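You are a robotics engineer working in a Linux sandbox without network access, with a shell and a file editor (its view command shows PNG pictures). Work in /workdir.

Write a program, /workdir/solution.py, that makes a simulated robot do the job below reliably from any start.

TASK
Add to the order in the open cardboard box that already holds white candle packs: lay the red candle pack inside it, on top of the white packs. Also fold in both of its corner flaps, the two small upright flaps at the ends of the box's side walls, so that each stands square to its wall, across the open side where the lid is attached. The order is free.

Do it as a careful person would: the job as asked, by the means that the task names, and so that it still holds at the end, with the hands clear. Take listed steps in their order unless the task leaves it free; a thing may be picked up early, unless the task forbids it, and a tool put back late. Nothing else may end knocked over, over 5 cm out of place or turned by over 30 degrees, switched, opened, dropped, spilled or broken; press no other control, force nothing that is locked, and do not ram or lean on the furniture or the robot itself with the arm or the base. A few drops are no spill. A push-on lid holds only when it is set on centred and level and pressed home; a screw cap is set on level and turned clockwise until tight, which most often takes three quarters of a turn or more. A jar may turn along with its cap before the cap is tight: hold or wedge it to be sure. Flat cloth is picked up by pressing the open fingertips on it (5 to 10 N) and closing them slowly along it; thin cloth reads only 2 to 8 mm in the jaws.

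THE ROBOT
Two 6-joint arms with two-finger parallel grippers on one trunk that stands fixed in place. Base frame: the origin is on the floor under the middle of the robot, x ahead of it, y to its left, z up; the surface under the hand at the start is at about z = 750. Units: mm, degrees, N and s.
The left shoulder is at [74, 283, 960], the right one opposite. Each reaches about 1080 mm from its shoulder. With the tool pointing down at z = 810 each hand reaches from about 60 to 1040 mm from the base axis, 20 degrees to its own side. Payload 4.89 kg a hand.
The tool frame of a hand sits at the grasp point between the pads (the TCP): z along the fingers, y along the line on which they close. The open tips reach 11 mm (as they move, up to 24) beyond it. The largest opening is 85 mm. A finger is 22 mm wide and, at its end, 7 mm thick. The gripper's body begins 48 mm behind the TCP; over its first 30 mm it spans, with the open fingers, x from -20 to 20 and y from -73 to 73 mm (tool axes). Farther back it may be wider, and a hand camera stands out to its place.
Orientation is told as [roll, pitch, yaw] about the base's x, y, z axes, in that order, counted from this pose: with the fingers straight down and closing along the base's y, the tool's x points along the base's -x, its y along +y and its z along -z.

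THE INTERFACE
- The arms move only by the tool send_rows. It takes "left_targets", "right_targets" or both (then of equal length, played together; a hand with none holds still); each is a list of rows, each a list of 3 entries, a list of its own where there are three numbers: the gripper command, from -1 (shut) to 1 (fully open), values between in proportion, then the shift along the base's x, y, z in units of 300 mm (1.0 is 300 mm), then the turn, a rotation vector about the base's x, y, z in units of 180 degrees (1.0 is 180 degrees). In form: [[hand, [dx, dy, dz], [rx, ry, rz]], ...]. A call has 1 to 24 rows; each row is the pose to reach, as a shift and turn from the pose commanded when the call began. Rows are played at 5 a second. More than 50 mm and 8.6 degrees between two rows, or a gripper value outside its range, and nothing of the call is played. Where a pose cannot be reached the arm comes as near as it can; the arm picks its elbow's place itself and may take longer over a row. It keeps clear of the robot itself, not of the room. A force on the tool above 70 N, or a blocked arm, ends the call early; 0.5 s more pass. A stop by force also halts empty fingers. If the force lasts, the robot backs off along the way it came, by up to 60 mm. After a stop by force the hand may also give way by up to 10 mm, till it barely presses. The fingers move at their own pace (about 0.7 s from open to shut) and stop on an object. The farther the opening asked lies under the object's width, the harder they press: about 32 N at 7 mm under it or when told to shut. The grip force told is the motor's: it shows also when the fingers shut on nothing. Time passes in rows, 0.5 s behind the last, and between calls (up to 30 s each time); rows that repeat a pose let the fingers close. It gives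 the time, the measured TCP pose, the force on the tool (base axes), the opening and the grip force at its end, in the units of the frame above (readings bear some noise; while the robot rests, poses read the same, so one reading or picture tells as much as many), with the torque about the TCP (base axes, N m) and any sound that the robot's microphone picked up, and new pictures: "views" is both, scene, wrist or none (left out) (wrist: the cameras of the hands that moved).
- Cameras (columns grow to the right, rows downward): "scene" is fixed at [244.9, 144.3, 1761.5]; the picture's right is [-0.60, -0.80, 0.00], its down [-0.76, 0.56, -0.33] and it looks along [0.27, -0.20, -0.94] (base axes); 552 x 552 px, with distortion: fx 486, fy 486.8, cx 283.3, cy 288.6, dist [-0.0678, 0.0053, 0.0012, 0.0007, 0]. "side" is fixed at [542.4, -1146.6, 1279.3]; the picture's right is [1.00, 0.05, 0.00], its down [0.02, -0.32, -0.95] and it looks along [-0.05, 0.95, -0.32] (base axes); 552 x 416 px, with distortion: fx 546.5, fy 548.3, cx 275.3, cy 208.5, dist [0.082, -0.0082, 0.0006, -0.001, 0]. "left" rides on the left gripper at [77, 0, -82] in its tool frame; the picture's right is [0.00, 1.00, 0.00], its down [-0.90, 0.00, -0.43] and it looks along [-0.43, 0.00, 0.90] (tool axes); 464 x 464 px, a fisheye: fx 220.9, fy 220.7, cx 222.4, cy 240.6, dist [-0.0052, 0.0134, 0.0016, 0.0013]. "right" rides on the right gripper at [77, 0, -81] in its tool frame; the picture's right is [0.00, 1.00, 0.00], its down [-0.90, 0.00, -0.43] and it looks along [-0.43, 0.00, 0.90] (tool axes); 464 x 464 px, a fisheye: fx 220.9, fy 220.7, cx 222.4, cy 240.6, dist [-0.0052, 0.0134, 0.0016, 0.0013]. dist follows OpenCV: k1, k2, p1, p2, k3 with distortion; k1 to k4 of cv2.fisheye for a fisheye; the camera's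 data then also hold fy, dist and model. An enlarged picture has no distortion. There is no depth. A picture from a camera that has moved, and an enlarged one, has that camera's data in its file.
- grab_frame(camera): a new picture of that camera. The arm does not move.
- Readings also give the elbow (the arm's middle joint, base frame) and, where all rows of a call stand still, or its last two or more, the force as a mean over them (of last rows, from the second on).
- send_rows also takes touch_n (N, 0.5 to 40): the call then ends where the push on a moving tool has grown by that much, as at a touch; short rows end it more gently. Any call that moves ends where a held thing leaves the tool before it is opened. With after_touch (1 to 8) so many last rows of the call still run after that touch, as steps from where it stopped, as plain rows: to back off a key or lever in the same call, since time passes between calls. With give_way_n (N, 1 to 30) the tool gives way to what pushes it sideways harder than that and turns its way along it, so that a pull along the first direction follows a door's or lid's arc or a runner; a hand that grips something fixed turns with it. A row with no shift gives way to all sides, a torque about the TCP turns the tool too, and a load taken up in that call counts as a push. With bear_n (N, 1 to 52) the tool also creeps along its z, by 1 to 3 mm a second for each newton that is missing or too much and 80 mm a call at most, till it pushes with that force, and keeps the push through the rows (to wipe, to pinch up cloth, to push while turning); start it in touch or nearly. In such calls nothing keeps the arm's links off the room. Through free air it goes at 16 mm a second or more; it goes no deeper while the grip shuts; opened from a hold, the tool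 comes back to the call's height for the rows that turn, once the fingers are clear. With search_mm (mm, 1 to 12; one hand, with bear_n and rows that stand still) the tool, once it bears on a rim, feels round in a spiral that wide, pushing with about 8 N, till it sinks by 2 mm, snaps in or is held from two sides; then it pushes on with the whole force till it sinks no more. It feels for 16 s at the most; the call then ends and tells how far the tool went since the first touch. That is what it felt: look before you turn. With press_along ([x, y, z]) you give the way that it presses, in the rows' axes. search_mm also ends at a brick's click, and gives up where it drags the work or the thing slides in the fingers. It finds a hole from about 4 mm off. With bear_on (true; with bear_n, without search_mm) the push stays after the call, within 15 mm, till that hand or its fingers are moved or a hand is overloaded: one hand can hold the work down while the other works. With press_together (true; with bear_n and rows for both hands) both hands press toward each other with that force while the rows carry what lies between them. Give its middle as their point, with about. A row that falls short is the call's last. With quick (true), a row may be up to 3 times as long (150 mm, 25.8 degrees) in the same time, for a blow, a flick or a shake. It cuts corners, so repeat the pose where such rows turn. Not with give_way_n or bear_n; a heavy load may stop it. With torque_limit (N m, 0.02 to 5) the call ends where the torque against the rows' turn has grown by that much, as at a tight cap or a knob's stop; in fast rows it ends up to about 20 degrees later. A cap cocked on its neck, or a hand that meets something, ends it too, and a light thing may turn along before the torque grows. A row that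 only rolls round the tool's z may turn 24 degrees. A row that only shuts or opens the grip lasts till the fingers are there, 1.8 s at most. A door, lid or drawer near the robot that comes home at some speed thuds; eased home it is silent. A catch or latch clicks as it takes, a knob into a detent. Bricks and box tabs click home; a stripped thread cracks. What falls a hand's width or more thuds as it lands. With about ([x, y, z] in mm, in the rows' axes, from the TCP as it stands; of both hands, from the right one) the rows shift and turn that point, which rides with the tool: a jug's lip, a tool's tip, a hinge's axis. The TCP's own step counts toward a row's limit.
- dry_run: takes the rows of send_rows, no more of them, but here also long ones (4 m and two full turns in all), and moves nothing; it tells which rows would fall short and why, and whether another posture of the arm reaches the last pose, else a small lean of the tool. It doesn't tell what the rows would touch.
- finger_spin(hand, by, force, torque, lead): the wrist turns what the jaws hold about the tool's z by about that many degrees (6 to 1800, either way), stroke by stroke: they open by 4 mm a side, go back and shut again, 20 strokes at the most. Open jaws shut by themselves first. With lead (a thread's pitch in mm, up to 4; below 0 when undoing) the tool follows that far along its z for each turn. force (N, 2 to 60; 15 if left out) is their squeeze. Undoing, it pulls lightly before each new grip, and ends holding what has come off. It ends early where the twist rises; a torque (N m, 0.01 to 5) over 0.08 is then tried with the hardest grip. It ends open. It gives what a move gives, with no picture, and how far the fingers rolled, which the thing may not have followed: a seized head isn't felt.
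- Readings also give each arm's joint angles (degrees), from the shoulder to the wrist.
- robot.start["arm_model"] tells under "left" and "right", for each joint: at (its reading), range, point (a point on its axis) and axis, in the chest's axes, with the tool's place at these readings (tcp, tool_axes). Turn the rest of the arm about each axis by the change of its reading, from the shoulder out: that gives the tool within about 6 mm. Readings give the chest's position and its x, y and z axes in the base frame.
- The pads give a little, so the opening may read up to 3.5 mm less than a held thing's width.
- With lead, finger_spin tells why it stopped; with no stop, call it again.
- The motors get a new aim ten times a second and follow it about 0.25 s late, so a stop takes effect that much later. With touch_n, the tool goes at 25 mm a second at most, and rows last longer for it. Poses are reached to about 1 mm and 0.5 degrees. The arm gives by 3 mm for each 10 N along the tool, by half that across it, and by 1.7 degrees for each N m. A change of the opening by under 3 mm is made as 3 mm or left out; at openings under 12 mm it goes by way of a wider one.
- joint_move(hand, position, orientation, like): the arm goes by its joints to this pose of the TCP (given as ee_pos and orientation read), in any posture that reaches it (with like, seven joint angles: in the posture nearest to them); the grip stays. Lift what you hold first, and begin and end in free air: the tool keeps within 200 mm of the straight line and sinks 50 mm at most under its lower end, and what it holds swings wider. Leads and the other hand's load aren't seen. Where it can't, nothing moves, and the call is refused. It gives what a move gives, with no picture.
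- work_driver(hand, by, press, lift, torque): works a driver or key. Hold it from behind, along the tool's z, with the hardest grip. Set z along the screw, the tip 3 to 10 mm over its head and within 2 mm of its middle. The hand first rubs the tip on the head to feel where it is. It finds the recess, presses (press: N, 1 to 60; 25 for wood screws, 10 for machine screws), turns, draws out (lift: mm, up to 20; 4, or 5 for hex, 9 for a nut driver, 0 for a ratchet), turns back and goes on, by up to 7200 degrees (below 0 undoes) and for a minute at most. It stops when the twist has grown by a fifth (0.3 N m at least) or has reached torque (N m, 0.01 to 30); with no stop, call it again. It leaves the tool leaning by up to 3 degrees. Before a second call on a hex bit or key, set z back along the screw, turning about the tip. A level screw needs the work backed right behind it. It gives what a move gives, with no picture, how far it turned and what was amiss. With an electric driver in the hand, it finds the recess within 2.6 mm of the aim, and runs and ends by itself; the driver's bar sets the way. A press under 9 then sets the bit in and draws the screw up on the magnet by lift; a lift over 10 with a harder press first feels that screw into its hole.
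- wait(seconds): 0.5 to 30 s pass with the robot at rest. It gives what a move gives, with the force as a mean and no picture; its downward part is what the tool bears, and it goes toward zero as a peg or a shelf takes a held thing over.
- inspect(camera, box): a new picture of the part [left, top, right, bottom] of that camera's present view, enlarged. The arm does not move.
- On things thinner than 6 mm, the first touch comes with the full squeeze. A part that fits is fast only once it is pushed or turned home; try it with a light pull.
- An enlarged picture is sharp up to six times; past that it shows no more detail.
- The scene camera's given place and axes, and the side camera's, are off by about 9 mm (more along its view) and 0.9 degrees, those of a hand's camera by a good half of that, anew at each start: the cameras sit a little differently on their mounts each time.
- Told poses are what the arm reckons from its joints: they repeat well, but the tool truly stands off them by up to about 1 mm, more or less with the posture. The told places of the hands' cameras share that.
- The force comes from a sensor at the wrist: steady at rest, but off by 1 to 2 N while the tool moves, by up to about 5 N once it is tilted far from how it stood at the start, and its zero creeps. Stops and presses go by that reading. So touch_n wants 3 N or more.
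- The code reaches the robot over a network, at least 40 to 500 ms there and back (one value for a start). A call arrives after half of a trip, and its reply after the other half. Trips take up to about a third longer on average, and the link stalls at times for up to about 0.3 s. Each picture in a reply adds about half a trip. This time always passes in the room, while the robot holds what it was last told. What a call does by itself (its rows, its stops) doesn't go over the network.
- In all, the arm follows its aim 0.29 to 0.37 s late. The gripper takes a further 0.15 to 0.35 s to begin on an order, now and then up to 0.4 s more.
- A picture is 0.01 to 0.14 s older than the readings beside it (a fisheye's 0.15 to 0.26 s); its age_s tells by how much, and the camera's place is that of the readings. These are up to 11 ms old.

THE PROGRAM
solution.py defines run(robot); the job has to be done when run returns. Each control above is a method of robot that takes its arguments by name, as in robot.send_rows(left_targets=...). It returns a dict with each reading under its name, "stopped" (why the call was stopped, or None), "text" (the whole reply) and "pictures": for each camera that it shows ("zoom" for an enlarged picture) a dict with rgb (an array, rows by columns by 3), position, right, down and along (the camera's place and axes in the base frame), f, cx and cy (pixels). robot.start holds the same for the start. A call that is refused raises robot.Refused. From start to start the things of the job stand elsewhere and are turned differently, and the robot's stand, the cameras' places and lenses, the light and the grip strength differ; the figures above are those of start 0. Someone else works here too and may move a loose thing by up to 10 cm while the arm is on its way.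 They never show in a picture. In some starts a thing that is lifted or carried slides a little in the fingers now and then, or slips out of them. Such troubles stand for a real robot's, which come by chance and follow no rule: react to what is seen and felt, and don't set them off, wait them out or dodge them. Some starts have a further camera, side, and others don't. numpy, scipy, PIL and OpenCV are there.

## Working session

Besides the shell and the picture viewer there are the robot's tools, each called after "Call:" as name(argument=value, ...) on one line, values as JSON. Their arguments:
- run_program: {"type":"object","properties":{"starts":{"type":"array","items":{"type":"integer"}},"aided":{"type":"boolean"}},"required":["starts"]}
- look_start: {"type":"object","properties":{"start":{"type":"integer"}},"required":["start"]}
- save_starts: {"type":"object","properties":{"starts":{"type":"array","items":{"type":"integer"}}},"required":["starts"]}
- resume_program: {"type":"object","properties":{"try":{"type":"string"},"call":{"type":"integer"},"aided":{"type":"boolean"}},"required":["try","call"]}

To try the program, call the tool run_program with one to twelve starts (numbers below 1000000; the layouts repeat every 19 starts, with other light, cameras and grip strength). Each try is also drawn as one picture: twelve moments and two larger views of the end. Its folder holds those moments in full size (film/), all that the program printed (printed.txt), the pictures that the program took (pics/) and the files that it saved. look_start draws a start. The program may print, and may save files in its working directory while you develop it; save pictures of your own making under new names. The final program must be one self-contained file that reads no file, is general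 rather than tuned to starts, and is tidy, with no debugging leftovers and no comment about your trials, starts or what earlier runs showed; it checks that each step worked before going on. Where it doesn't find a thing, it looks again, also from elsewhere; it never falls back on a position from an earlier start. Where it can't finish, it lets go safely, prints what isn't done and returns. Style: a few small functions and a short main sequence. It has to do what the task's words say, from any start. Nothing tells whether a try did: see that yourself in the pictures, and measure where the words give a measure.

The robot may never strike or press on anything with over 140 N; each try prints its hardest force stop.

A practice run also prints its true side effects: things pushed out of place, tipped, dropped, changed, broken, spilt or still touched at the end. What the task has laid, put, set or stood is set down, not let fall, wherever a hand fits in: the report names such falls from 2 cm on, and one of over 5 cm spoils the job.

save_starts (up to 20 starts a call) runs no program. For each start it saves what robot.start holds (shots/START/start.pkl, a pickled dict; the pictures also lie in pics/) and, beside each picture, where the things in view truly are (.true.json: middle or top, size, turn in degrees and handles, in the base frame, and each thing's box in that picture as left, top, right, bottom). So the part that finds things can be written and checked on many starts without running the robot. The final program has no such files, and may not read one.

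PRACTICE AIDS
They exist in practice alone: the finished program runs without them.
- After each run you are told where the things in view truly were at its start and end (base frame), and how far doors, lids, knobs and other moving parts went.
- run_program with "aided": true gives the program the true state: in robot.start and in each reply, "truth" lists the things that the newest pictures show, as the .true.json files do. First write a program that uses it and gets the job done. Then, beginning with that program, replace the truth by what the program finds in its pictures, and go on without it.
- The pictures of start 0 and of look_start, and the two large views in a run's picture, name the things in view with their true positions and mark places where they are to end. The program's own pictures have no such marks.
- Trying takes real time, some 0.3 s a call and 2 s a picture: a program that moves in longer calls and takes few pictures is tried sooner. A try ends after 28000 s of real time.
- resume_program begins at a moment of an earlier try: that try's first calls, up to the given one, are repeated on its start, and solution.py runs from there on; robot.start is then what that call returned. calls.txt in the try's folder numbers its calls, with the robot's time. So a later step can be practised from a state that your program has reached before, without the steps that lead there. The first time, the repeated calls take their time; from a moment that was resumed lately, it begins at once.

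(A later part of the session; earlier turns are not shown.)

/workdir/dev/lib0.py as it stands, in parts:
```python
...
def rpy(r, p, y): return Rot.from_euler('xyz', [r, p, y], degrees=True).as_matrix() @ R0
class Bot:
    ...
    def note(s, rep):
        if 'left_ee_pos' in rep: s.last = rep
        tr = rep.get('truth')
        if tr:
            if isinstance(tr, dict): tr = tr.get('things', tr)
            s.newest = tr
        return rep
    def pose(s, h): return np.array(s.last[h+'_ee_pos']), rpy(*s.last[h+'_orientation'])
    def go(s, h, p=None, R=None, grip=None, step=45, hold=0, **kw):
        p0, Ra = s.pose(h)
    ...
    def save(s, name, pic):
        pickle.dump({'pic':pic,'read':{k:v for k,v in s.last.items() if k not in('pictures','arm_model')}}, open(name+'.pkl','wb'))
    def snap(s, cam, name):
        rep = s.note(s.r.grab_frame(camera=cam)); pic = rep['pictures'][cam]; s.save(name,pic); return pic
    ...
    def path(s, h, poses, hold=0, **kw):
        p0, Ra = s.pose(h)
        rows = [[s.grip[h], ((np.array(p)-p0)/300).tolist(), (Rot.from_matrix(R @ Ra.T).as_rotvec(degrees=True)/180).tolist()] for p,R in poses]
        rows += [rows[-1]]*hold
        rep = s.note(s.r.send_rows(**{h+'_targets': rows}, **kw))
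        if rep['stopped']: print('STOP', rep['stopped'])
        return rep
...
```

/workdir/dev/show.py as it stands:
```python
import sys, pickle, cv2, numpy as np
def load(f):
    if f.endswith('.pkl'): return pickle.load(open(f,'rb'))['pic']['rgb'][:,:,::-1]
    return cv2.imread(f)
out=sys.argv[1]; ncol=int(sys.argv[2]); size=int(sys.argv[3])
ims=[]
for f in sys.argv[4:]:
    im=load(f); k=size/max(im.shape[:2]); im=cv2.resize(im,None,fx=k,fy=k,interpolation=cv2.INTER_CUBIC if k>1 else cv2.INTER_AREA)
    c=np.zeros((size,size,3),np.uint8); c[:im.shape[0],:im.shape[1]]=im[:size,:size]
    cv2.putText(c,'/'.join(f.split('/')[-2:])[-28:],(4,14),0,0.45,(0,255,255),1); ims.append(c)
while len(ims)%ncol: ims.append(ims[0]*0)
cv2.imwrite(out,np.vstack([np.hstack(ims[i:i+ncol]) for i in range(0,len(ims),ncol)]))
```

View /workdir/dev/v.png

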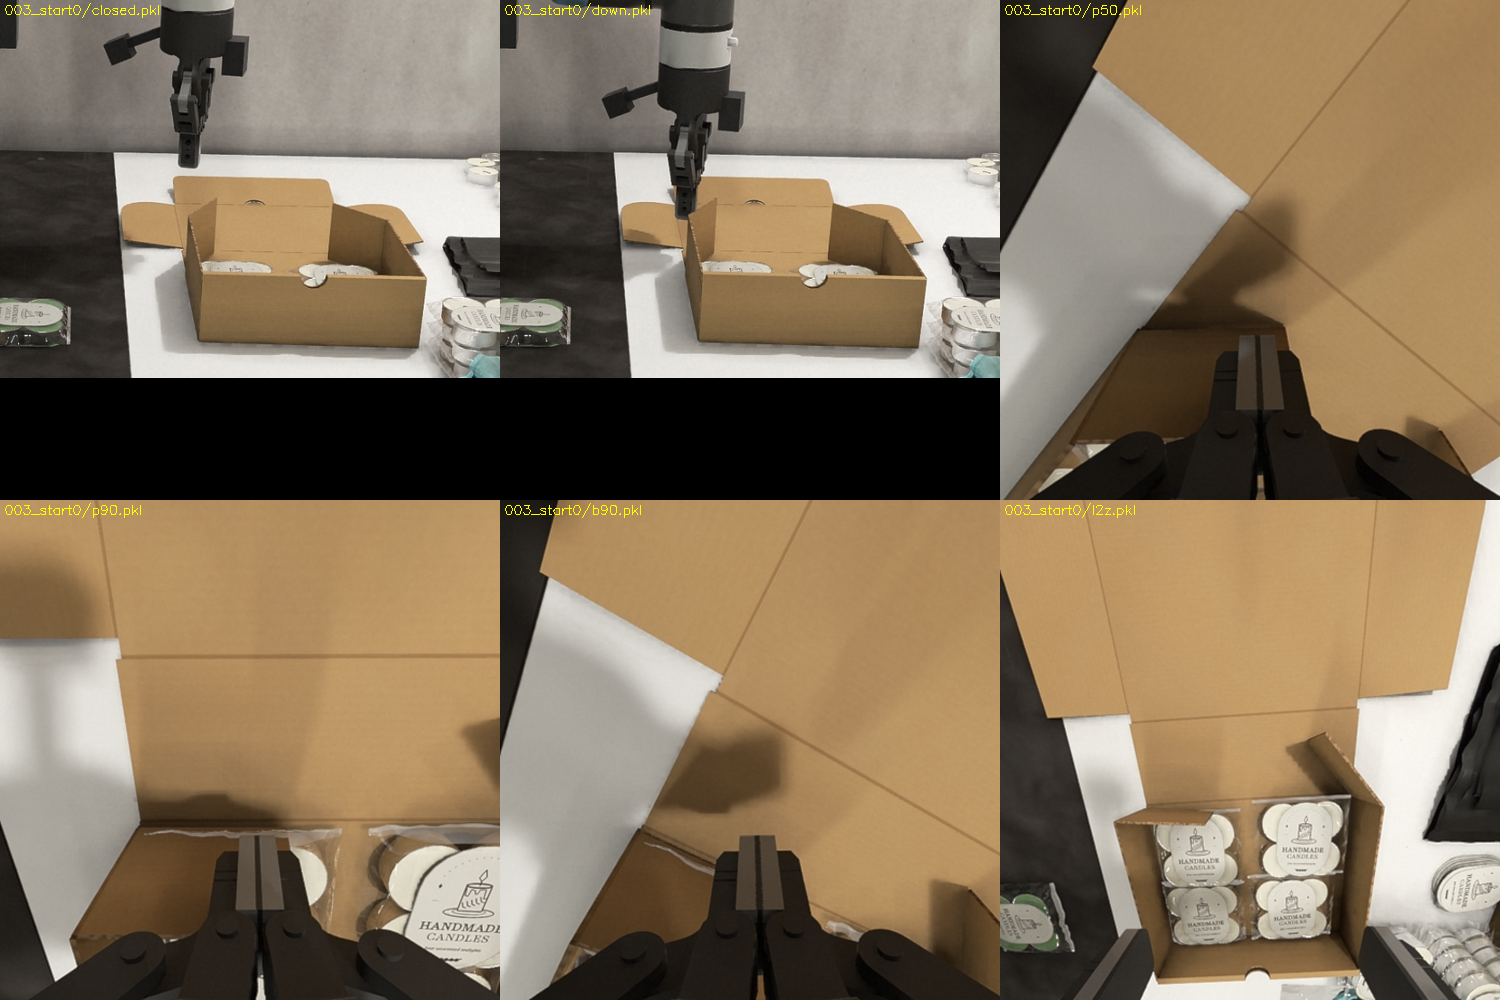

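```bash
cd /workdir; python3 - <<'E'
s=open('dev/lib0.py').read()
s=s.replace("""            s.newest = tr
""","""            s.newest = tr
            for t in tr:
                if t['name']!='candle pack': s.truth[t['name']]=t
""")
s=s.replace("pickle.dump({'pic':pic,","pickle.dump({'pic':pic,'truth':s.newest,")
open('dev/lib0.py','w').write(s)
E
cat dev/lib0.py > solution.py; cat >> solution.py <<'E'
def wrap(a,m=360): return (a+m/2)%m-m/2
def frame(b):
    t=b.truth['inside of the open box']; c=np.array(t['top'][:2]+[0.]); yaw=t['yaw']
    Rz=Rot.from_euler('z',yaw,degrees=True).as_matrix()
    return (lambda *q: c+Rz@np.array(q,float)), yaw
def pusher(W,yaw, sgn, ang, r=55, off=12, z=820):
    a=np.radians(ang); d=np.array([sgn*np.sin(a),np.cos(a),0]); n=np.array([-sgn*np.cos(a),np.sin(a),0])
    p=np.array([-sgn*102.5,79,z])+r*d+off*n
    return W(*p), rpy(0,0,yaw+np.degrees(np.arctan2(-n[1],-n[0])))
def views(b,tag,which):
    W,yaw=frame(b)
    for nm,q,y,pit in [('A',(0,-30,950),-90,10),('B',(50,30,950),0,10),('C',(0,100,890),-90,0)]:
        if nm not in which: continue
        b.go('left',W(*q),rpy(0,pit,yaw+y),grip=1,hold=1); b.snap('left',tag+nm)
def run(robot):
    b = Bot(robot)
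    red=robot.start['truth'][0]
    b.go('right',[380,-560,1080])
    b.snap('scene','scene0')
    views(b,'box0','BAC')
    b.snap('scene','scene1'); red=b.newest[0] if b.newest[0]['name']=='candle pack' and abs(b.newest[0]['centre'][1]-red['centre'][1])<120 else red
    p=np.array(red['centre']); 
    b.go('left',b.pose('left')[0]*[1,1,0]+[0,0,930])
    b.go('left',[p[0]-20,p[1]+35,900],rpy(0,0,-60),hold=1); b.snap('left','pack0'); red=b.newest[0]
    p=np.array(red['centre']); y=wrap(red['yaw']+60,180)-60
    b.go('left',[p[0],p[1],830],rpy(0,0,y),hold=1); b.snap('left','pack1'); red=b.newest[0]; print(red)
    p=np.array(red['centre']); y=wrap(red['yaw']+60,180)-60
    b.go('left',[p[0],p[1],795],rpy(0,0,y),hold=1); b.snap('left','pack2'); red=b.newest[0]; print(red)
    p=np.array(red['centre']); y=wrap(red['yaw']+60,180)-60
    b.go('left',[p[0],p[1],795],rpy(0,0,y))
    r=b.go('left',[p[0],p[1],767],rpy(0,0,y),step=5,touch_n=5); print(r['left_ee_pos'],r['left_wrist_force'])
    r=b.go('left',grip=70/42.5-1,hold=4); print('grip',r['left_finger_gap'],r['left_gripper_force'],r['left_wrist_force'],r['left_ee_pos'])
    b.snap('left','held0')
    r=b.go('left',[p[0],p[1],855],step=25); print('lift',r['left_finger_gap'],r['left_gripper_force'],r['left_wrist_force'])
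    b.snap('left','held1'); print(b.newest[0])
    b.snap('scene','scene2')
    W,yaw=frame(b)
    r=b.go('left',W(0,0,855),rpy(0,0,yaw-90),step=30,hold=1);print('over',r['left_finger_gap'],r['left_gripper_force'],r['left_wrist_force'])
    b.snap('left','held2'); print(b.newest[0])
    W,yaw=frame(b)
    r=b.go('left',W(0,0,795),rpy(0,0,yaw-90),step=20)
    r=b.go('left',W(0,0,780),step=1.5,touch_n=3); print('down',r['left_ee_pos'],r['left_wrist_force'],r['left_finger_gap'])
    b.snap('left','held3')
    r=b.go('left',grip=1,hold=3)
    r=b.go('left',W(0,0,870),step=25); b.snap('left','put'); print(b.newest[0])
    views(b,'box1','A')
    for sgn,a0,a1 in ((1,15,84),(-1,28,84),(1,75,90),(-1,75,90)):
        W,yaw=frame(b)
        p,R=pusher(W,yaw,sgn,a0)
        b.go('left',p+[0,0,50],R,grip=-1,hold=2); b.go('left',p,R,step=20)
        n=int(np.ceil((a1-a0)/4))
        r=b.path('left',[pusher(W,yaw,sgn,a) for a in np.linspace(a0,a1,n+1)[1:]],hold=1)
        p,R=pusher(W,yaw,sgn,a1,off=20); b.path('left',[(p,R),(p+[0,0,25],R),(p+[0,0,50],R)])
        if sgn<0:
            views(b,f'box{a1}','CA'); print(a1,b.truth['open box left corner flap']['now'],b.truth['open box right corner flap']['now'])
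    b.snap('scene','scene3')
E
```

```text
(no output)
```

Call:
run_program(starts=[5,18], aided=true)

```text
start 5: the program ran to its end; ended at 92 s after 58 calls; force stops 0; side effects: none; picture: runs/004_start5/film.png
truly, at the start (base frame, mm): candle pack middle [509.0, -302.0, 758.0], turned -145.0 degrees; inside of the open box top [819.0, 67.0, 752.0], turned 0.0 degrees; open box right corner flap middle [898.0, 172.0, 786.0], turned to 42.0 degrees (shut 90.0, open 0.0); open box left corner flap middle [734.0, 176.0, 786.0], turned to 30.0 degrees (shut 90.0, open 0.0); candle pack middle [550.0, 0.0, 758.0], turned -90.0 degrees; open box left side flap middle [687.0, 296.0, 755.0], turned to 7.0 degrees (shut 90.0, open 0.0); third blank left front corner flap middle [780.0, -256.0, 755.0], turned to 0.0 degrees (shut 90.0, open 0.0); top blank left front corner flap middle [784.0, -255.0, 757.0], turned to 0.0 degrees (shut 90.0, open 0.0); bottom blank left front corner flap middle [776.0, -256.0, 751.0], turned to 0.0 degrees (shut 90.0, open 0.0); second blank left front corner flap middle [780.0, -253.0, 753.0], turned to 0.0 degrees (shut 90.0, open 0.0); candle pack middle [763.0, 29.0, 760.0], turned 2.0 degrees; top blank locking flap middle [707.0, -393.0, 757.0], turned to -0.0 degrees (shut 90.0, open 0.0); second blank locking flap middle [703.0, -391.0, 753.0], turned to -0.0 degrees (shut 90.0, open 0.0); third blank locking flap middle [705.0, -395.0, 755.0], turned to -0.0 degrees (shut 90.0, open 0.0); bottom blank locking flap middle [701.0, -395.0, 751.0], turned to -0.0 degrees (shut 90.0, open 0.0); open cardboard box middle [819.0, 64.0, 785.0], turned 0.0 degrees
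truly, at the end (base frame, mm): candle pack middle [820.0, 64.0, 777.0], turned -90.0 degrees; inside of the open box top [819.0, 67.0, 752.0], turned 0.0 degrees; open box right corner flap middle [887.0, 145.0, 786.0], turned to 91.2 degrees (shut 90.0, open 0.0); open box left corner flap middle [751.0, 146.0, 786.0], turned to 89.9 degrees (shut 90.0, open 0.0); open box back wall middle [819.0, 184.0, 751.0], turned to 0.0 degrees (shut 90.0, open 0.0); candle pack middle [870.0, 106.0, 760.0], turned 0.0 degrees; candle pack middle [766.0, 107.0, 760.0], turned 1.0 degrees; open cardboard box middle [819.0, 64.0, 785.0], turned 0.0 degrees; open box lid middle [819.0, 299.0, 751.0], turned to -0.0 degrees (shut 90.0, open 0.0); candle pack middle [861.0, 29.0, 760.0], turned 0.0 degrees; candle pack middle [763.0, 29.0, 760.0], turned 2.0 degrees; open box right side flap middle [950.0, 296.0, 758.0], turned to 12.8 degrees (shut 90.0, open 0.0); open box left side flap middle [687.0, 296.0, 755.0], turned to 6.8 degrees (shut 90.0, open 0.0); open box tuck flap middle [819.0, 411.0, 759.0], turned to 14.2 degrees (shut 90.0, open 0.0); candle pack middle [974.0, -48.0, 791.0], turned -91.0 degrees; candle pack middle [975.0, -51.0, 775.0], turned -92.0 degrees
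truly, parts that move: open box right corner flap turns from 90 (shut) to 0 (open) degrees: 42 at the start, 42 to 91.2 on the way, 91.2 at the end; open box left corner flap turns from 90 (shut) to 0 (open) degrees: 30 at the start, 30 to 89.9 on the way, 89.9 at the end; open box left side flap turns from 90 (shut) to 0 (open) degrees: 7 at the start, 6.8 to 7 on the way, 6.8 at the end; third blank left front corner flap turns from 90 (shut) to 0 (open) degrees: 0 at the start, 0 to 0 on the way, 0 at the end; top blank left front corner flap turns from 90 (shut) to 0 (open) degrees: 0 at the start, 0 to 0 on the way, 0 at the end; bottom blank left front corner flap turns from 90 (shut) to 0 (open) degrees: 0 at the start, 0 to 0 on the way, 0 at the end; second blank left front corner flap turns from 90 (shut) to 0 (open) degrees: 0 at the start, 0 to 0 on the way, 0 at the end; top blank locking flap turns from 90 (shut) to 0 (open) degrees: -0 at the start, -0 to -0 on the way, -0 at the end
{'name': 'candle pack', 'centre': [509.0, -302.0, 758.0], 'size': [80.0, 75.0, 17.0], 'yaw': -145.0, 'tilt': 0, 'foot_top_z': [750.0, 767.0]}
{'name': 'candle pack', 'centre': [509.0, -302.0, 758.0], 'size': [80.0, 75.0, 17.0], 'yaw': -145.0, 'tilt': 0, 'foot_top_z': [750.0, 767.0]}
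[509.1, -302.3, 767.3] [0.3, 0.1, 0.6]
grip 75.2 25.1 [0.1, 0.7, 4.1] [509.1, -302.4, 767.6]
lift 75.2 24.1 [-0.2, 0.2, -0.4]
{'name': 'candle pack', 'centre': [509.0, -302.0, 845.0], 'size': [80.0, 75.0, 17.0], 'yaw': -145.0, 'tilt': 0, 'foot_top_z': [837.0, 853.0]}
over 75.2 24.7 [0.0, -0.1, -0.2]
{'name': 'candle pack', 'centre': [819.0, 67.0, 846.0], 'size': [80.0, 75.0, 17.0], 'yaw': -90.0, 'tilt': 0, 'foot_top_z': [837.0, 855.0]}
STOP stopped in row 9 (left hand): the force on the tool changed by as much as was asked; the commanded pose now lies on the row's line, as far along as the tool got
down [819.3, 66.1, 786.3] [0.1, 0.5, 1.9] 75.2
{'name': 'candle pack', 'centre': [819.0, 66.0, 777.0], 'size': [80.0, 75.0, 17.0], 'yaw': -90.0, 'tilt': 0, 'foot_top_z': [769.0, 785.0]}
84 84.9 84.4
90 89.9 91.2

start 18: the program ran to its end; ended at 81 s after 58 calls; force stops 0; side effects: none; picture: runs/004_start18/film.png
truly, at the start (base frame, mm): candle pack middle [422.0, -167.0, 758.0], turned -62.0 degrees; inside of the open box top [836.0, 185.0, 752.0], turned 3.0 degrees; open box right corner flap middle [910.0, 294.0, 786.0], turned to 42.0 degrees (shut 90.0, open 0.0); open box left corner flap middle [746.0, 290.0, 786.0], turned to 30.0 degrees (shut 90.0, open 0.0); candle pack middle [550.0, 50.0, 758.0], turned -90.0 degrees; open box left side flap middle [693.0, 408.0, 755.0], turned to 7.0 degrees (shut 90.0, open 0.0); bottom blank left front corner flap middle [776.0, -206.0, 751.0], turned to 0.0 degrees (shut 90.0, open 0.0); third blank left front corner flap middle [780.0, -206.0, 755.0], turned to 0.0 degrees (shut 90.0, open 0.0); second blank left front corner flap middle [780.0, -203.0, 753.0], turned to 0.0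 degrees (shut 90.0, open 0.0); top blank left front corner flap middle [784.0, -205.0, 757.0], turned to 0.0 degrees (shut 90.0, open 0.0); open box tuck flap middle [819.0, 529.0, 759.0], turned to 14.0 degrees (shut 90.0, open 0.0); candle pack middle [782.0, 144.0, 760.0], turned 5.0 degrees; open box lid middle [825.0, 417.0, 751.0], turned to -0.0 degrees (shut 90.0, open 0.0); open cardboard box middle [836.0, 182.0, 785.0], turned 3.0 degrees; second blank locking flap middle [703.0, -341.0, 753.0], turned to -0.0 degrees (shut 90.0, open 0.0); top blank locking flap middle [707.0, -343.0, 757.0], turned to -0.0 degrees (shut 90.0, open 0.0)
truly, at the end (base frame, mm): candle pack middle [836.0, 183.0, 777.0], turned -86.0 degrees; inside of the open box top [836.0, 185.0, 752.0], turned 3.0 degrees; open box right corner flap middle [900.0, 267.0, 786.0], turned to 90.1 degrees (shut 90.0, open 0.0); open box left corner flap middle [764.0, 260.0, 786.0], turned to 90.4 degrees (shut 90.0, open 0.0); open box back wall middle [830.0, 302.0, 751.0], turned to 0.0 degrees (shut 90.0, open 0.0); candle pack middle [885.0, 228.0, 760.0], turned 3.0 degrees; candle pack middle [781.0, 222.0, 760.0], turned 4.0 degrees; open cardboard box middle [836.0, 182.0, 785.0], turned 3.0 degrees; open box lid middle [825.0, 417.0, 751.0], turned to -0.0 degrees (shut 90.0, open 0.0); candle pack middle [880.0, 149.0, 760.0], turned 3.0 degrees; candle pack middle [782.0, 144.0, 760.0], turned 5.0 degrees; open box right side flap middle [956.0, 421.0, 758.0], turned to 12.8 degrees (shut 90.0, open 0.0); open box left side flap middle [693.0, 408.0, 755.0], turned to 6.8 degrees (shut 90.0, open 0.0); open box tuck flap middle [819.0, 529.0, 759.0], turned to 14.2 degrees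 (shut 90.0, open 0.0); label card middle [1059.0, 98.0, 751.0], turned -86.0 degrees; label card middle [1062.0, 94.0, 753.0], turned -82.0 degrees
truly, parts that move: open box right corner flap turns from 90 (shut) to 0 (open) degrees: 42 at the start, 42 to 90.1 on the way, 90.1 at the end; open box left corner flap turns from 90 (shut) to 0 (open) degrees: 30 at the start, 30 to 90.4 on the way, 90.4 at the end; open box left side flap turns from 90 (shut) to 0 (open) degrees: 7 at the start, 6.8 to 7 on the way, 6.8 at the end; bottom blank left front corner flap turns from 90 (shut) to 0 (open) degrees: 0 at the start, 0 to 0 on the way, 0 at the end; third blank left front corner flap turns from 90 (shut) to 0 (open) degrees: 0 at the start, 0 to 0 on the way, 0 at the end; second blank left front corner flap turns from 90 (shut) to 0 (open) degrees: 0 at the start, 0 to 0 on the way, 0 at the end; top blank left front corner flap turns from 90 (shut) to 0 (open) degrees: 0 at the start, 0 to 0 on the way, 0 at the end; open box tuck flap turns from 90 (shut) to 0 (open) degrees: 14 at the start, 14 to 14.2 on the way, 14.2 at the end
{'name': 'candle pack', 'centre': [422.0, -167.0, 758.0], 'size': [80.0, 75.0, 17.0], 'yaw': -62.0, 'tilt': 0, 'foot_top_z': [750.0, 767.0]}
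{'name': 'candle pack', 'centre': [422.0, -167.0, 758.0], 'size': [80.0, 75.0, 17.0], 'yaw': -62.0, 'tilt': 0, 'foot_top_z': [750.0, 767.0]}
[422.1, -166.7, 767.2] [-0.1, -0.6, 0.2]
grip 75.2 22.8 [-0.5, -0.6, -0.1] [422.0, -166.7, 767.2]
lift 75.2 21.9 [-0.1, -0.5, -1.0]
{'name': 'candle pack', 'centre': [422.0, -167.0, 846.0], 'size': [80.0, 75.0, 17.0], 'yaw': -62.0, 'tilt': 0, 'foot_top_z': [838.0, 854.0]}
over 75.2 22.3 [-0.5, -0.5, -1.3]
{'name': 'candle pack', 'centre': [836.0, 184.0, 840.0], 'size': [80.0, 75.0, 17.0], 'yaw': -87.0, 'tilt': 1, 'foot_top_z': [831.0, 849.0]}
STOP stopped in row 7 (left hand): the force on the tool changed by as much as was asked; the commanded pose now lies on the row's line, as far along as the tool got
down [836.3, 184.7, 791.2] [0.4, -0.6, 0.6] 75.2
{'name': 'candle pack', 'centre': [836.0, 184.0, 777.0], 'size': [80.0, 75.0, 17.0], 'yaw': -87.0, 'tilt': 0, 'foot_top_z': [769.0, 785.0]}
84 84.7 84.3
90 90.4 90.1
```

```bash
cd /workdir; d=runs/004_start5; python3 dev/show.py dev/v.png 4 464 $d/box0B.pkl $d/box0A.pkl $d/box0C.pkl $d/pack0.pkl $d/pack1.pkl $d/pack2.pkl $d/held1.pkl $d/held2.pkl $d/put.pkl $d/box90C.pkl $d/box90A.pkl $d/scene2.pkl
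```

```text
(no output)
```

View /workdir/dev/v.png

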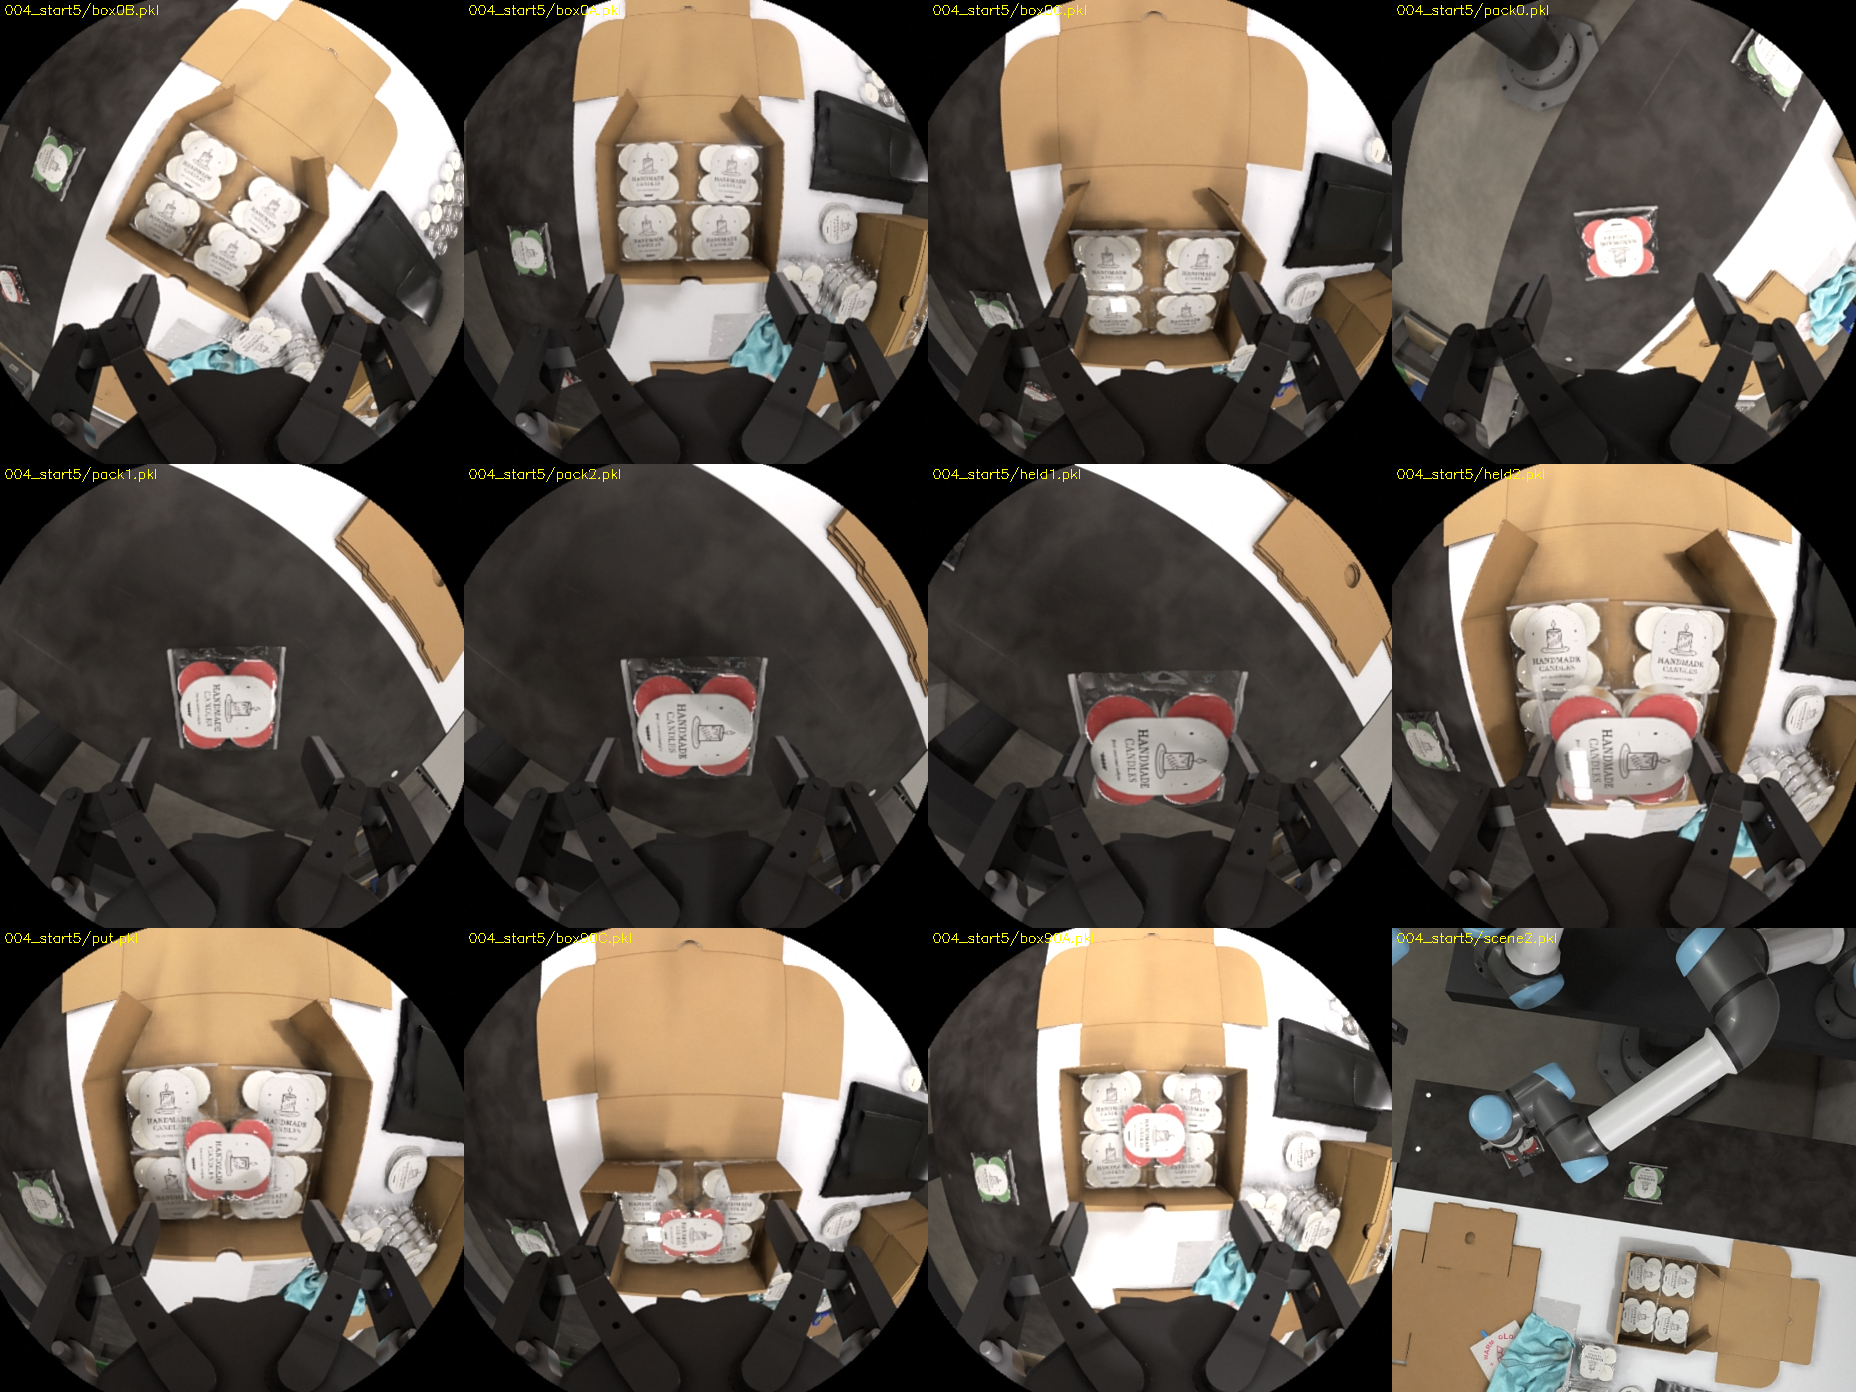

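```bash
cd /workdir; python3 - <<'E'
import pickle
for s in (5,18):
  for n in ('box0B','box0A','box0C'):
    d=pickle.load(open(f'runs/004_start{s}/{n}.pkl','rb'))
    print(s,n,d['read']['text'][:600].replace('\n',' | '), d['pic']['position'],d['pic']['along'],d['pic']['f'],d['pic']['cx'],d['pic']['cy'])
E
cat runs/004_start5/calls.txt | head -12
```

```text
5 box0B time_s: 9.1 | left_ee_pos: [835.9, 60.7, 949.4] | left_orientation: [0.3, 9.8, -56.1] | left_wrist_force: [0.0, 0.0, 0.5] | left_ft_torque: [-0.02, -0.01, 0.04] | left_finger_gap: 85.1 | left_gripper_force: 0.1 | left_joint angles: [17.6, 72.2, 0.0, 1.3, 66.0, 96.3, -38.1] | left_elbow: [443.8, 291.1, 1090.1] | left hand out of reach, approached as far as the arm can: row 5 (row 5: joint 3 at its end (1 is at the shoulder); short by 4.0 mm and 4.0 degrees) | right_ee_pos: [379.5, -559.5, 1080.0] | right_orientation: [0.0, -0.1, 0.1] | right_wrist_force: [-0.1, -0.1, 0.1] | right_ft_torque: [0.04, -0.01, -0.02] | right_fi [ 800.4  111.2 1042.3] [ 0.1526 -0.2224 -0.9629] 220.9 222.4 240.6
5 box0A time_s: 6.7 | left_ee_pos: [818.4, 37.2, 949.8] | left_orientation: [0.1, 10.1, -90.1] | left_wrist_force: [0.0, 0.4, 0.3] | left_ft_torque: [-0.08, 0.01, 0.0] | left_finger_gap: 85.1 | left_gripper_force: 0.1 | left_joint angles: [20.4, 59.9, 0.0, 27.0, 83.5, 99.5, -69.4] | left_elbow: [402.1, 285.1, 1172.9] | right_ee_pos: [379.4, -559.6, 1080.1] | right_orientation: [0.0, -0.1, 0.1] | right_wrist_force: [0.7, -0.4, -0.2] | right_ft_torque: [0.08, 0.1, -0.02] | right_finger_gap: 85.1 | right_gripper_force: 0.1 | right_joint angles: [-46.3, -23.5, 0.0, 117.6, 94.1, 89.9, -46.4] | right_elbow: [-52.0, -293.1, 1350.1] | left jo [ 817.8   98.5 1043.2] [ 4.000e-04 -2.652e-01 -9.642e-01] 220.9 222.4 240.6
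5 box0C time_s: 11.6 | left_ee_pos: [818.7, 166.6, 890.2] | left_orientation: [0.1, -0.1, -90.0] | left_wrist_force: [0.1, 0.0, 0.5] | left_ft_torque: [0.0, 0.01, 0.03] | left_finger_gap: 85.1 | left_gripper_force: 0.0 | left_joint angles: [8.8, 47.5, 0.0, 59.6, 107.2, 89.9, -81.2] | left_elbow: [368.2, 365.0, 1247.0] | right_ee_pos: [379.5, -559.4, 1080.0] | right_orientation: [0.0, -0.1, 0.1] | right_wrist_force: [0.1, -0.3, -0.2] | right_ft_torque: [0.05, 0.01, 0.0] | right_finger_gap: 85.1 | right_gripper_force: 0.1 | right_joint angles: [-46.2, -23.5, 0.0, 117.6, 94.1, 89.9, -46.3] | right_elbow: [-52.0, -293.1, 1350.1] | left jo [817.7 243.5 971.2] [ 2.000e-04 -4.314e-01 -9.022e-01] 220.9 222.4 240.6
18 box0B time_s: 10.1 | left_ee_pos: [883.6, 217.3, 950.5] | left_orientation: [0.1, 9.7, 3.1] | left_wrist_force: [0.6, -0.2, 0.0] | left_ft_torque: [0.05, 0.09, 0.0] | left_finger_gap: 85.2 | left_gripper_force: 0.2 | left_joint angles: [4.4, 71.2, 0.0, 2.6, 64.2, 88.8, 7.4] | left_elbow: [460.9, 382.0, 1096.9] | right_ee_pos: [380.0, -559.8, 1080.1] | right_orientation: [0.0, 0.0, 0.0] | right_wrist_force: [0.5, 0.0, 0.1] | right_ft_torque: [0.01, 0.07, -0.03] | right_finger_gap: 85.2 | right_gripper_force: 0.0 | right_joint angles: [-46.2, -23.4, 0.0, 117.5, 94.1, 90.0, -46.2] | right_elbow: [-52.0, -293.0, 1350.0] | left joints al [ 822.1  213.1 1043.2] [ 0.272   0.0146 -0.9622] 220.9 222.4 240.6
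18 box0A time_s: 6.7 | left_ee_pos: [837.8, 154.9, 949.6] | left_orientation: [0.1, 10.3, -87.0] | left_wrist_force: [-0.2, -0.3, 0.1] | left_ft_torque: [0.05, -0.01, -0.01] | left_finger_gap: 85.2 | left_gripper_force: 0.1 | left_joint angles: [12.4, 52.4, 0.0, 41.6, 91.3, 100.0, -74.4] | left_elbow: [387.1, 341.1, 1220.2] | right_ee_pos: [379.8, -559.9, 1080.2] | right_orientation: [0.0, 0.0, 0.0] | right_wrist_force: [0.6, 0.0, 0.4] | right_ft_torque: [0.02, 0.09, -0.01] | right_finger_gap: 85.2 | right_gripper_force: 0.0 | right_joint angles: [-46.2, -23.4, 0.0, 117.5, 94.1, 90.0, -46.2] | right_elbow: [-52.0, -293.0, 1350.0] | lef [ 833.4  215.7 1043.1] [ 0.0163 -0.2624 -0.9649] 220.9 222.4 240.6
18 box0C time_s: 13.6 | left_ee_pos: [831.2, 285.7, 889.8] | left_orientation: [-0.1, 0.0, -87.2] | left_wrist_force: [-0.3, -0.8, -0.3] | left_ft_torque: [0.14, -0.02, 0.02] | left_finger_gap: 85.2 | left_gripper_force: 0.2 | left_joint angles: [0.0, 45.1, 0.0, 63.9, 108.9, 90.0, -87.1] | left_elbow: [361.0, 412.9, 1259.9] | right_ee_pos: [379.9, -559.8, 1080.1] | right_orientation: [0.0, 0.0, 0.0] | right_wrist_force: [0.6, 0.2, 0.5] | right_ft_torque: [-0.01, 0.07, -0.02] | right_finger_gap: 85.2 | right_gripper_force: 0.0 | right_joint angles: [-46.2, -23.4, 0.0, 117.5, 94.1, 90.0, -46.2] | right_elbow: [-52.0, -293.0, 1350.0] | le [826.5 362.2 970.8] [ 0.0195 -0.4316 -0.9019] 220.9 222.4 240.6
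1 2.8 s send_rows
2 3.1 s grab_frame
3 6.7 s send_rows
4 7.0 s grab_frame
5 9.1 s send_rows
6 9.3 s grab_frame
7 11.6 s send_rows
8 11.9 s grab_frame
9 12.2 s grab_frame
10 13.5 s send_rows
11 17.2 s send_rows
12 17.5 s grab_frame
```

```bash
cd /workdir; cat > dev/cam0.py <<'E'
import numpy as np, cv2, pickle
from scipy.spatial.transform import Rotation as Rot
def project(pic, P):
    A=np.array([pic['right'],pic['down'],pic['along']]); q=(P-pic['position'])@A.T
    x,y,z=q[...,0],q[...,1],q[...,2]
    k=pic.get('dist')
    if pic.get('model')=='fisheye':
        r=np.hypot(x,y)+1e-9; t=np.arctan2(r,z); s=t*(1+k[0]*t**2+k[1]*t**4+k[2]*t**6+k[3]*t**8)/r
        u,v=x*s,y*s
    else:
        u,v=x/z,y/z
        if k is not None:
            r2=u*u+v*v; g=1+k[0]*r2+k[1]*r2**2+k[4]*r2**3
            u,v=u*g+2*k[2]*u*v+k[3]*(r2+2*u*u), v*g+k[2]*(r2+2*v*v)+2*k[3]*u*v
    return np.stack([pic['cx']+pic['f']*u, pic['cy']+pic.get('fy',pic['f'])*v],-1)
def rect(pic,c,yaw,z,xr,yr,res):
    xs=np.arange(xr[0],xr[1],res); ys=np.arange(yr[1],yr[0],-res)
    X,Y=np.meshgrid(xs,ys); a=np.radians(yaw)
    P=np.stack([c[0]+X*np.cos(a)-Y*np.sin(a),c[1]+X*np.sin(a)+Y*np.cos(a),X*0+z],-1)
    uv=project(pic,P).astype(np.float32)
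    im=cv2.remap(pic['rgb'][:,:,::-1],uv[...,0],uv[...,1],cv2.INTER_CUBIC)
    return im
def grid(im,xr,yr,res,step):
    im=im.copy()
    for x in range(int(np.ceil(xr[0]/step))*step,xr[1],step):
        for y in range(int(np.ceil(yr[0]/step))*step,yr[1],step):
            cv2.circle(im,(int(round((x-xr[0])/res)),int(round((yr[1]-y)/res))),2 if x==0 or y==0 else 1,(255,0,0),-1)
    return im
E
python3 - <<'E'
import sys; sys.path.insert(0,'dev')
from cam0 import *
L=lambda f: pickle.load(open(f,'rb'))['pic']
xr=yr=(-60,60); res=0.2
a=[grid(rect(L(f),c,y,767,xr,yr,res),xr,yr,res,10) for f,c,y in [('runs/002_start0/r1z.pkl',(444,-214),179),('runs/004_start5/pack0.pkl',(509,-302),-145),('runs/004_start18/pack1.pkl',(422,-167),-62)]]
xr=(-150,150); yr=(-120,280); res=0.5
b=[grid(rect(L(f),c,y,z,xr,yr,res),xr,yr,res,20) for f,c,y,z in [('runs/004_start5/box0A.pkl',(819,67),0,820),('runs/004_start5/box0A.pkl',(819,67),0,751),('runs/004_start18/box90C.pkl',(836,185),3,820)]]
cv2.imwrite('dev/v.png',np.vstack([np.hstack(a),np.hstack(b)]))
E
```

```text
(no output)
```

View /workdir/dev/v.png

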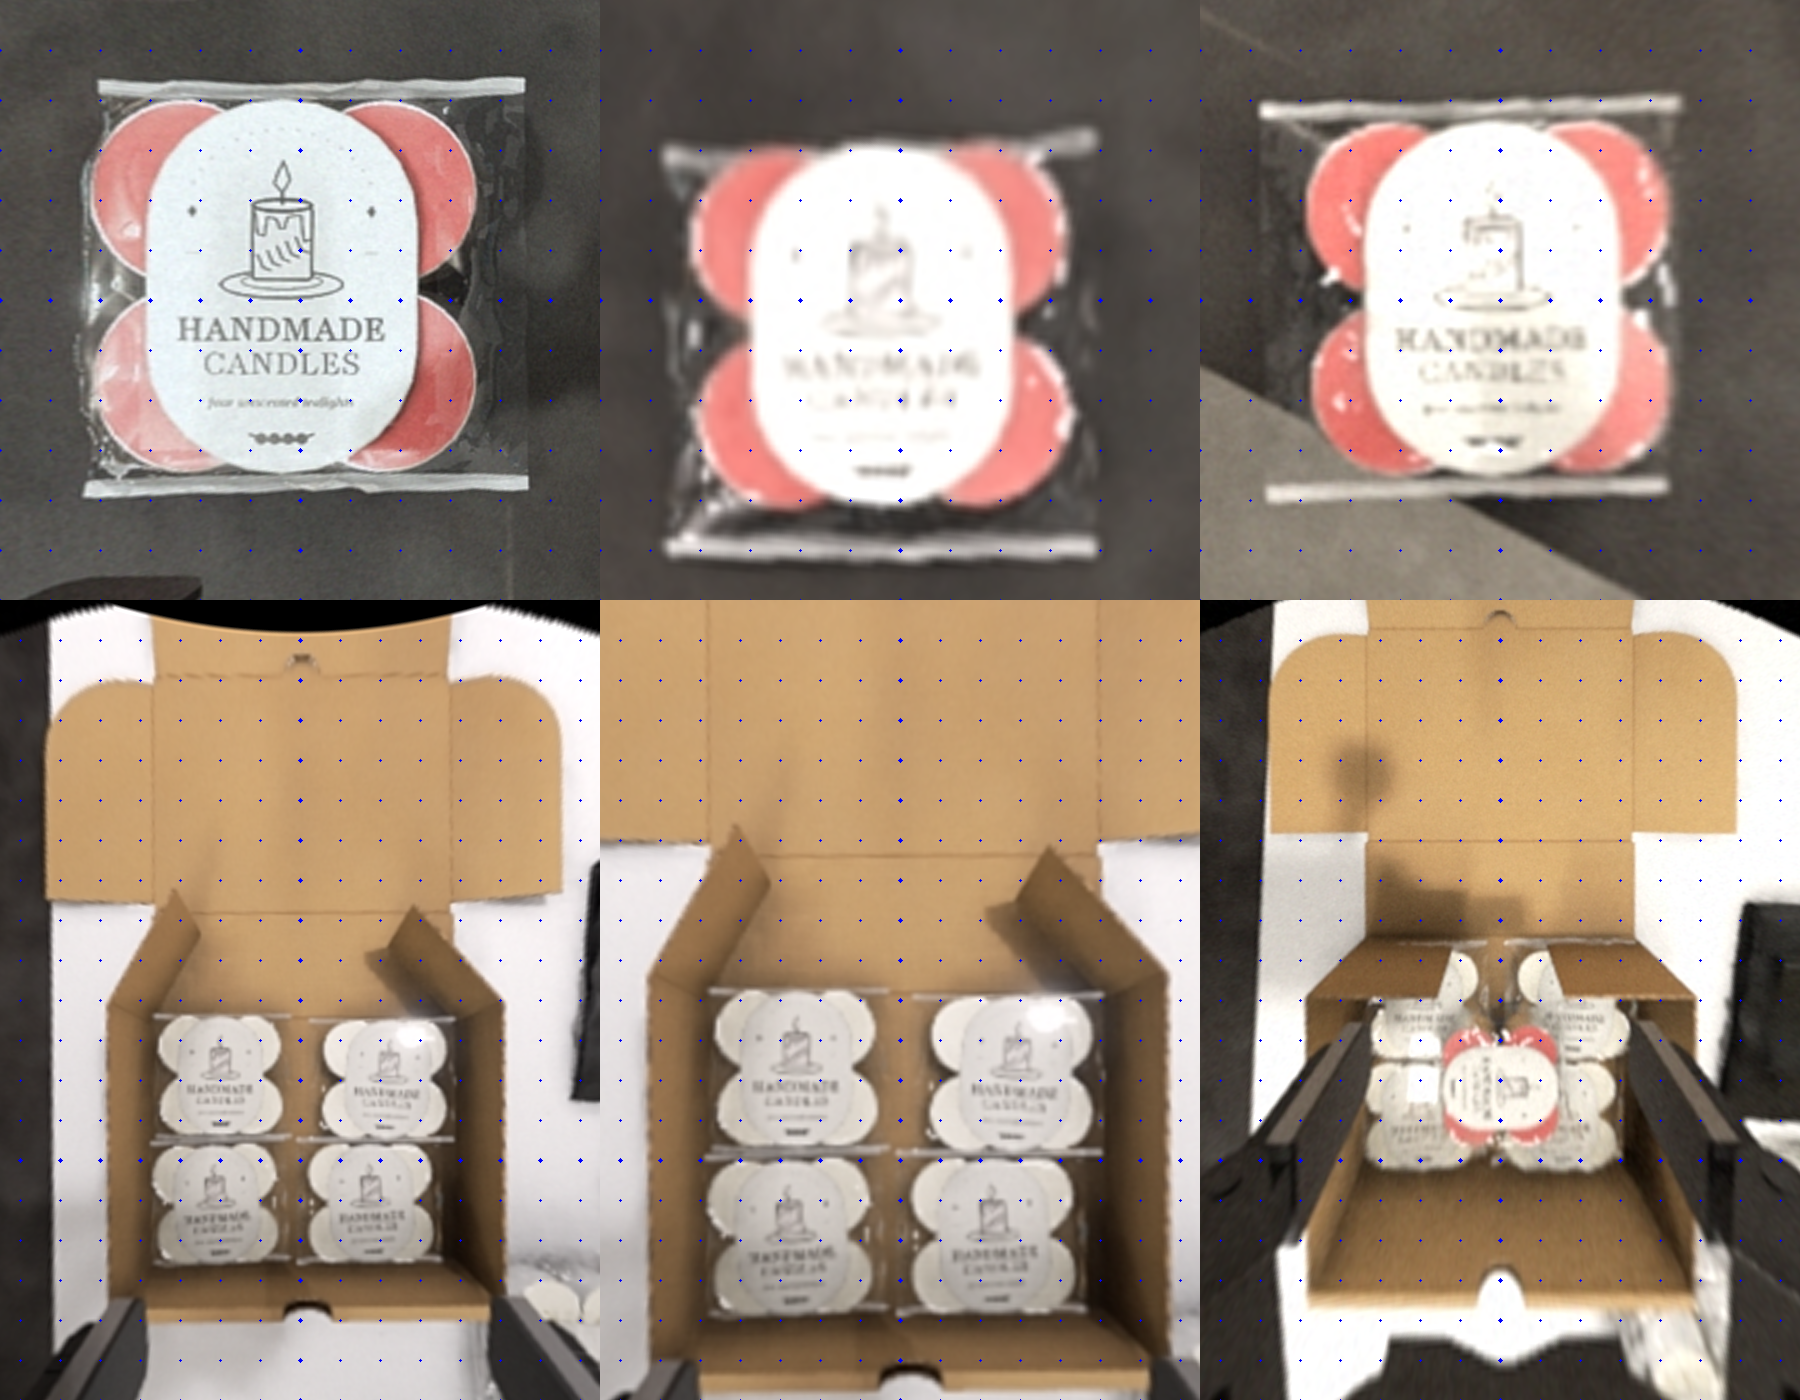

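```bash
cd /workdir; python3 - <<'E'
s=open('solution.py').read()
s=s.replace("""[('A',(0,-30,950),-90,10),('B',(50,30,950),0,10),('C',(0,100,890),-90,0)]""","""[('A',(0,-40,940),-90,0),('B',(15,10,925),-20,0),('D',(-15,10,925),-160,0),('C',(0,60,915),-90,0),('E',(0,0,900),-90,25)]""")
s=s.replace("""        if nm not in which: continue
        b.go('left',W(*q),rpy(0,pit,yaw+y),grip=1,hold=1); b.snap('left',tag+nm)""","""        V[nm]=(q,y,pit)
    for nm in which:
        q,y,pit=V[nm]
        b.go('left',W(*q),rpy(0,pit,yaw+y),grip=grip,hold=1); b.snap('left',tag+nm)
        if 'out of reach' in b.last['text']: print('REACH',tag,nm)""")
s=s.replace("def views(b,tag,which):","def views(b,tag,which,grip=1):\n    V={}")
s=s.replace("views(b,'box0','BAC')","views(b,'box0','BDAE')")
s=s.replace("views(b,'box1','A')","views(b,'box1','C',-1)")
s=s.replace("views(b,f'box{a1}','CA')","views(b,f'box{a1}','CA',-1)")
s=s.replace("print(red)","pass").replace("print(b.newest[0])","print(b.newest[0]['centre'],b.newest[0].get('yaw'),b.newest[0].get('tilt'))")
open('solution.py','w').write(s)
E
cp solution.py dev/collect.py
```

```text
(no output)
```

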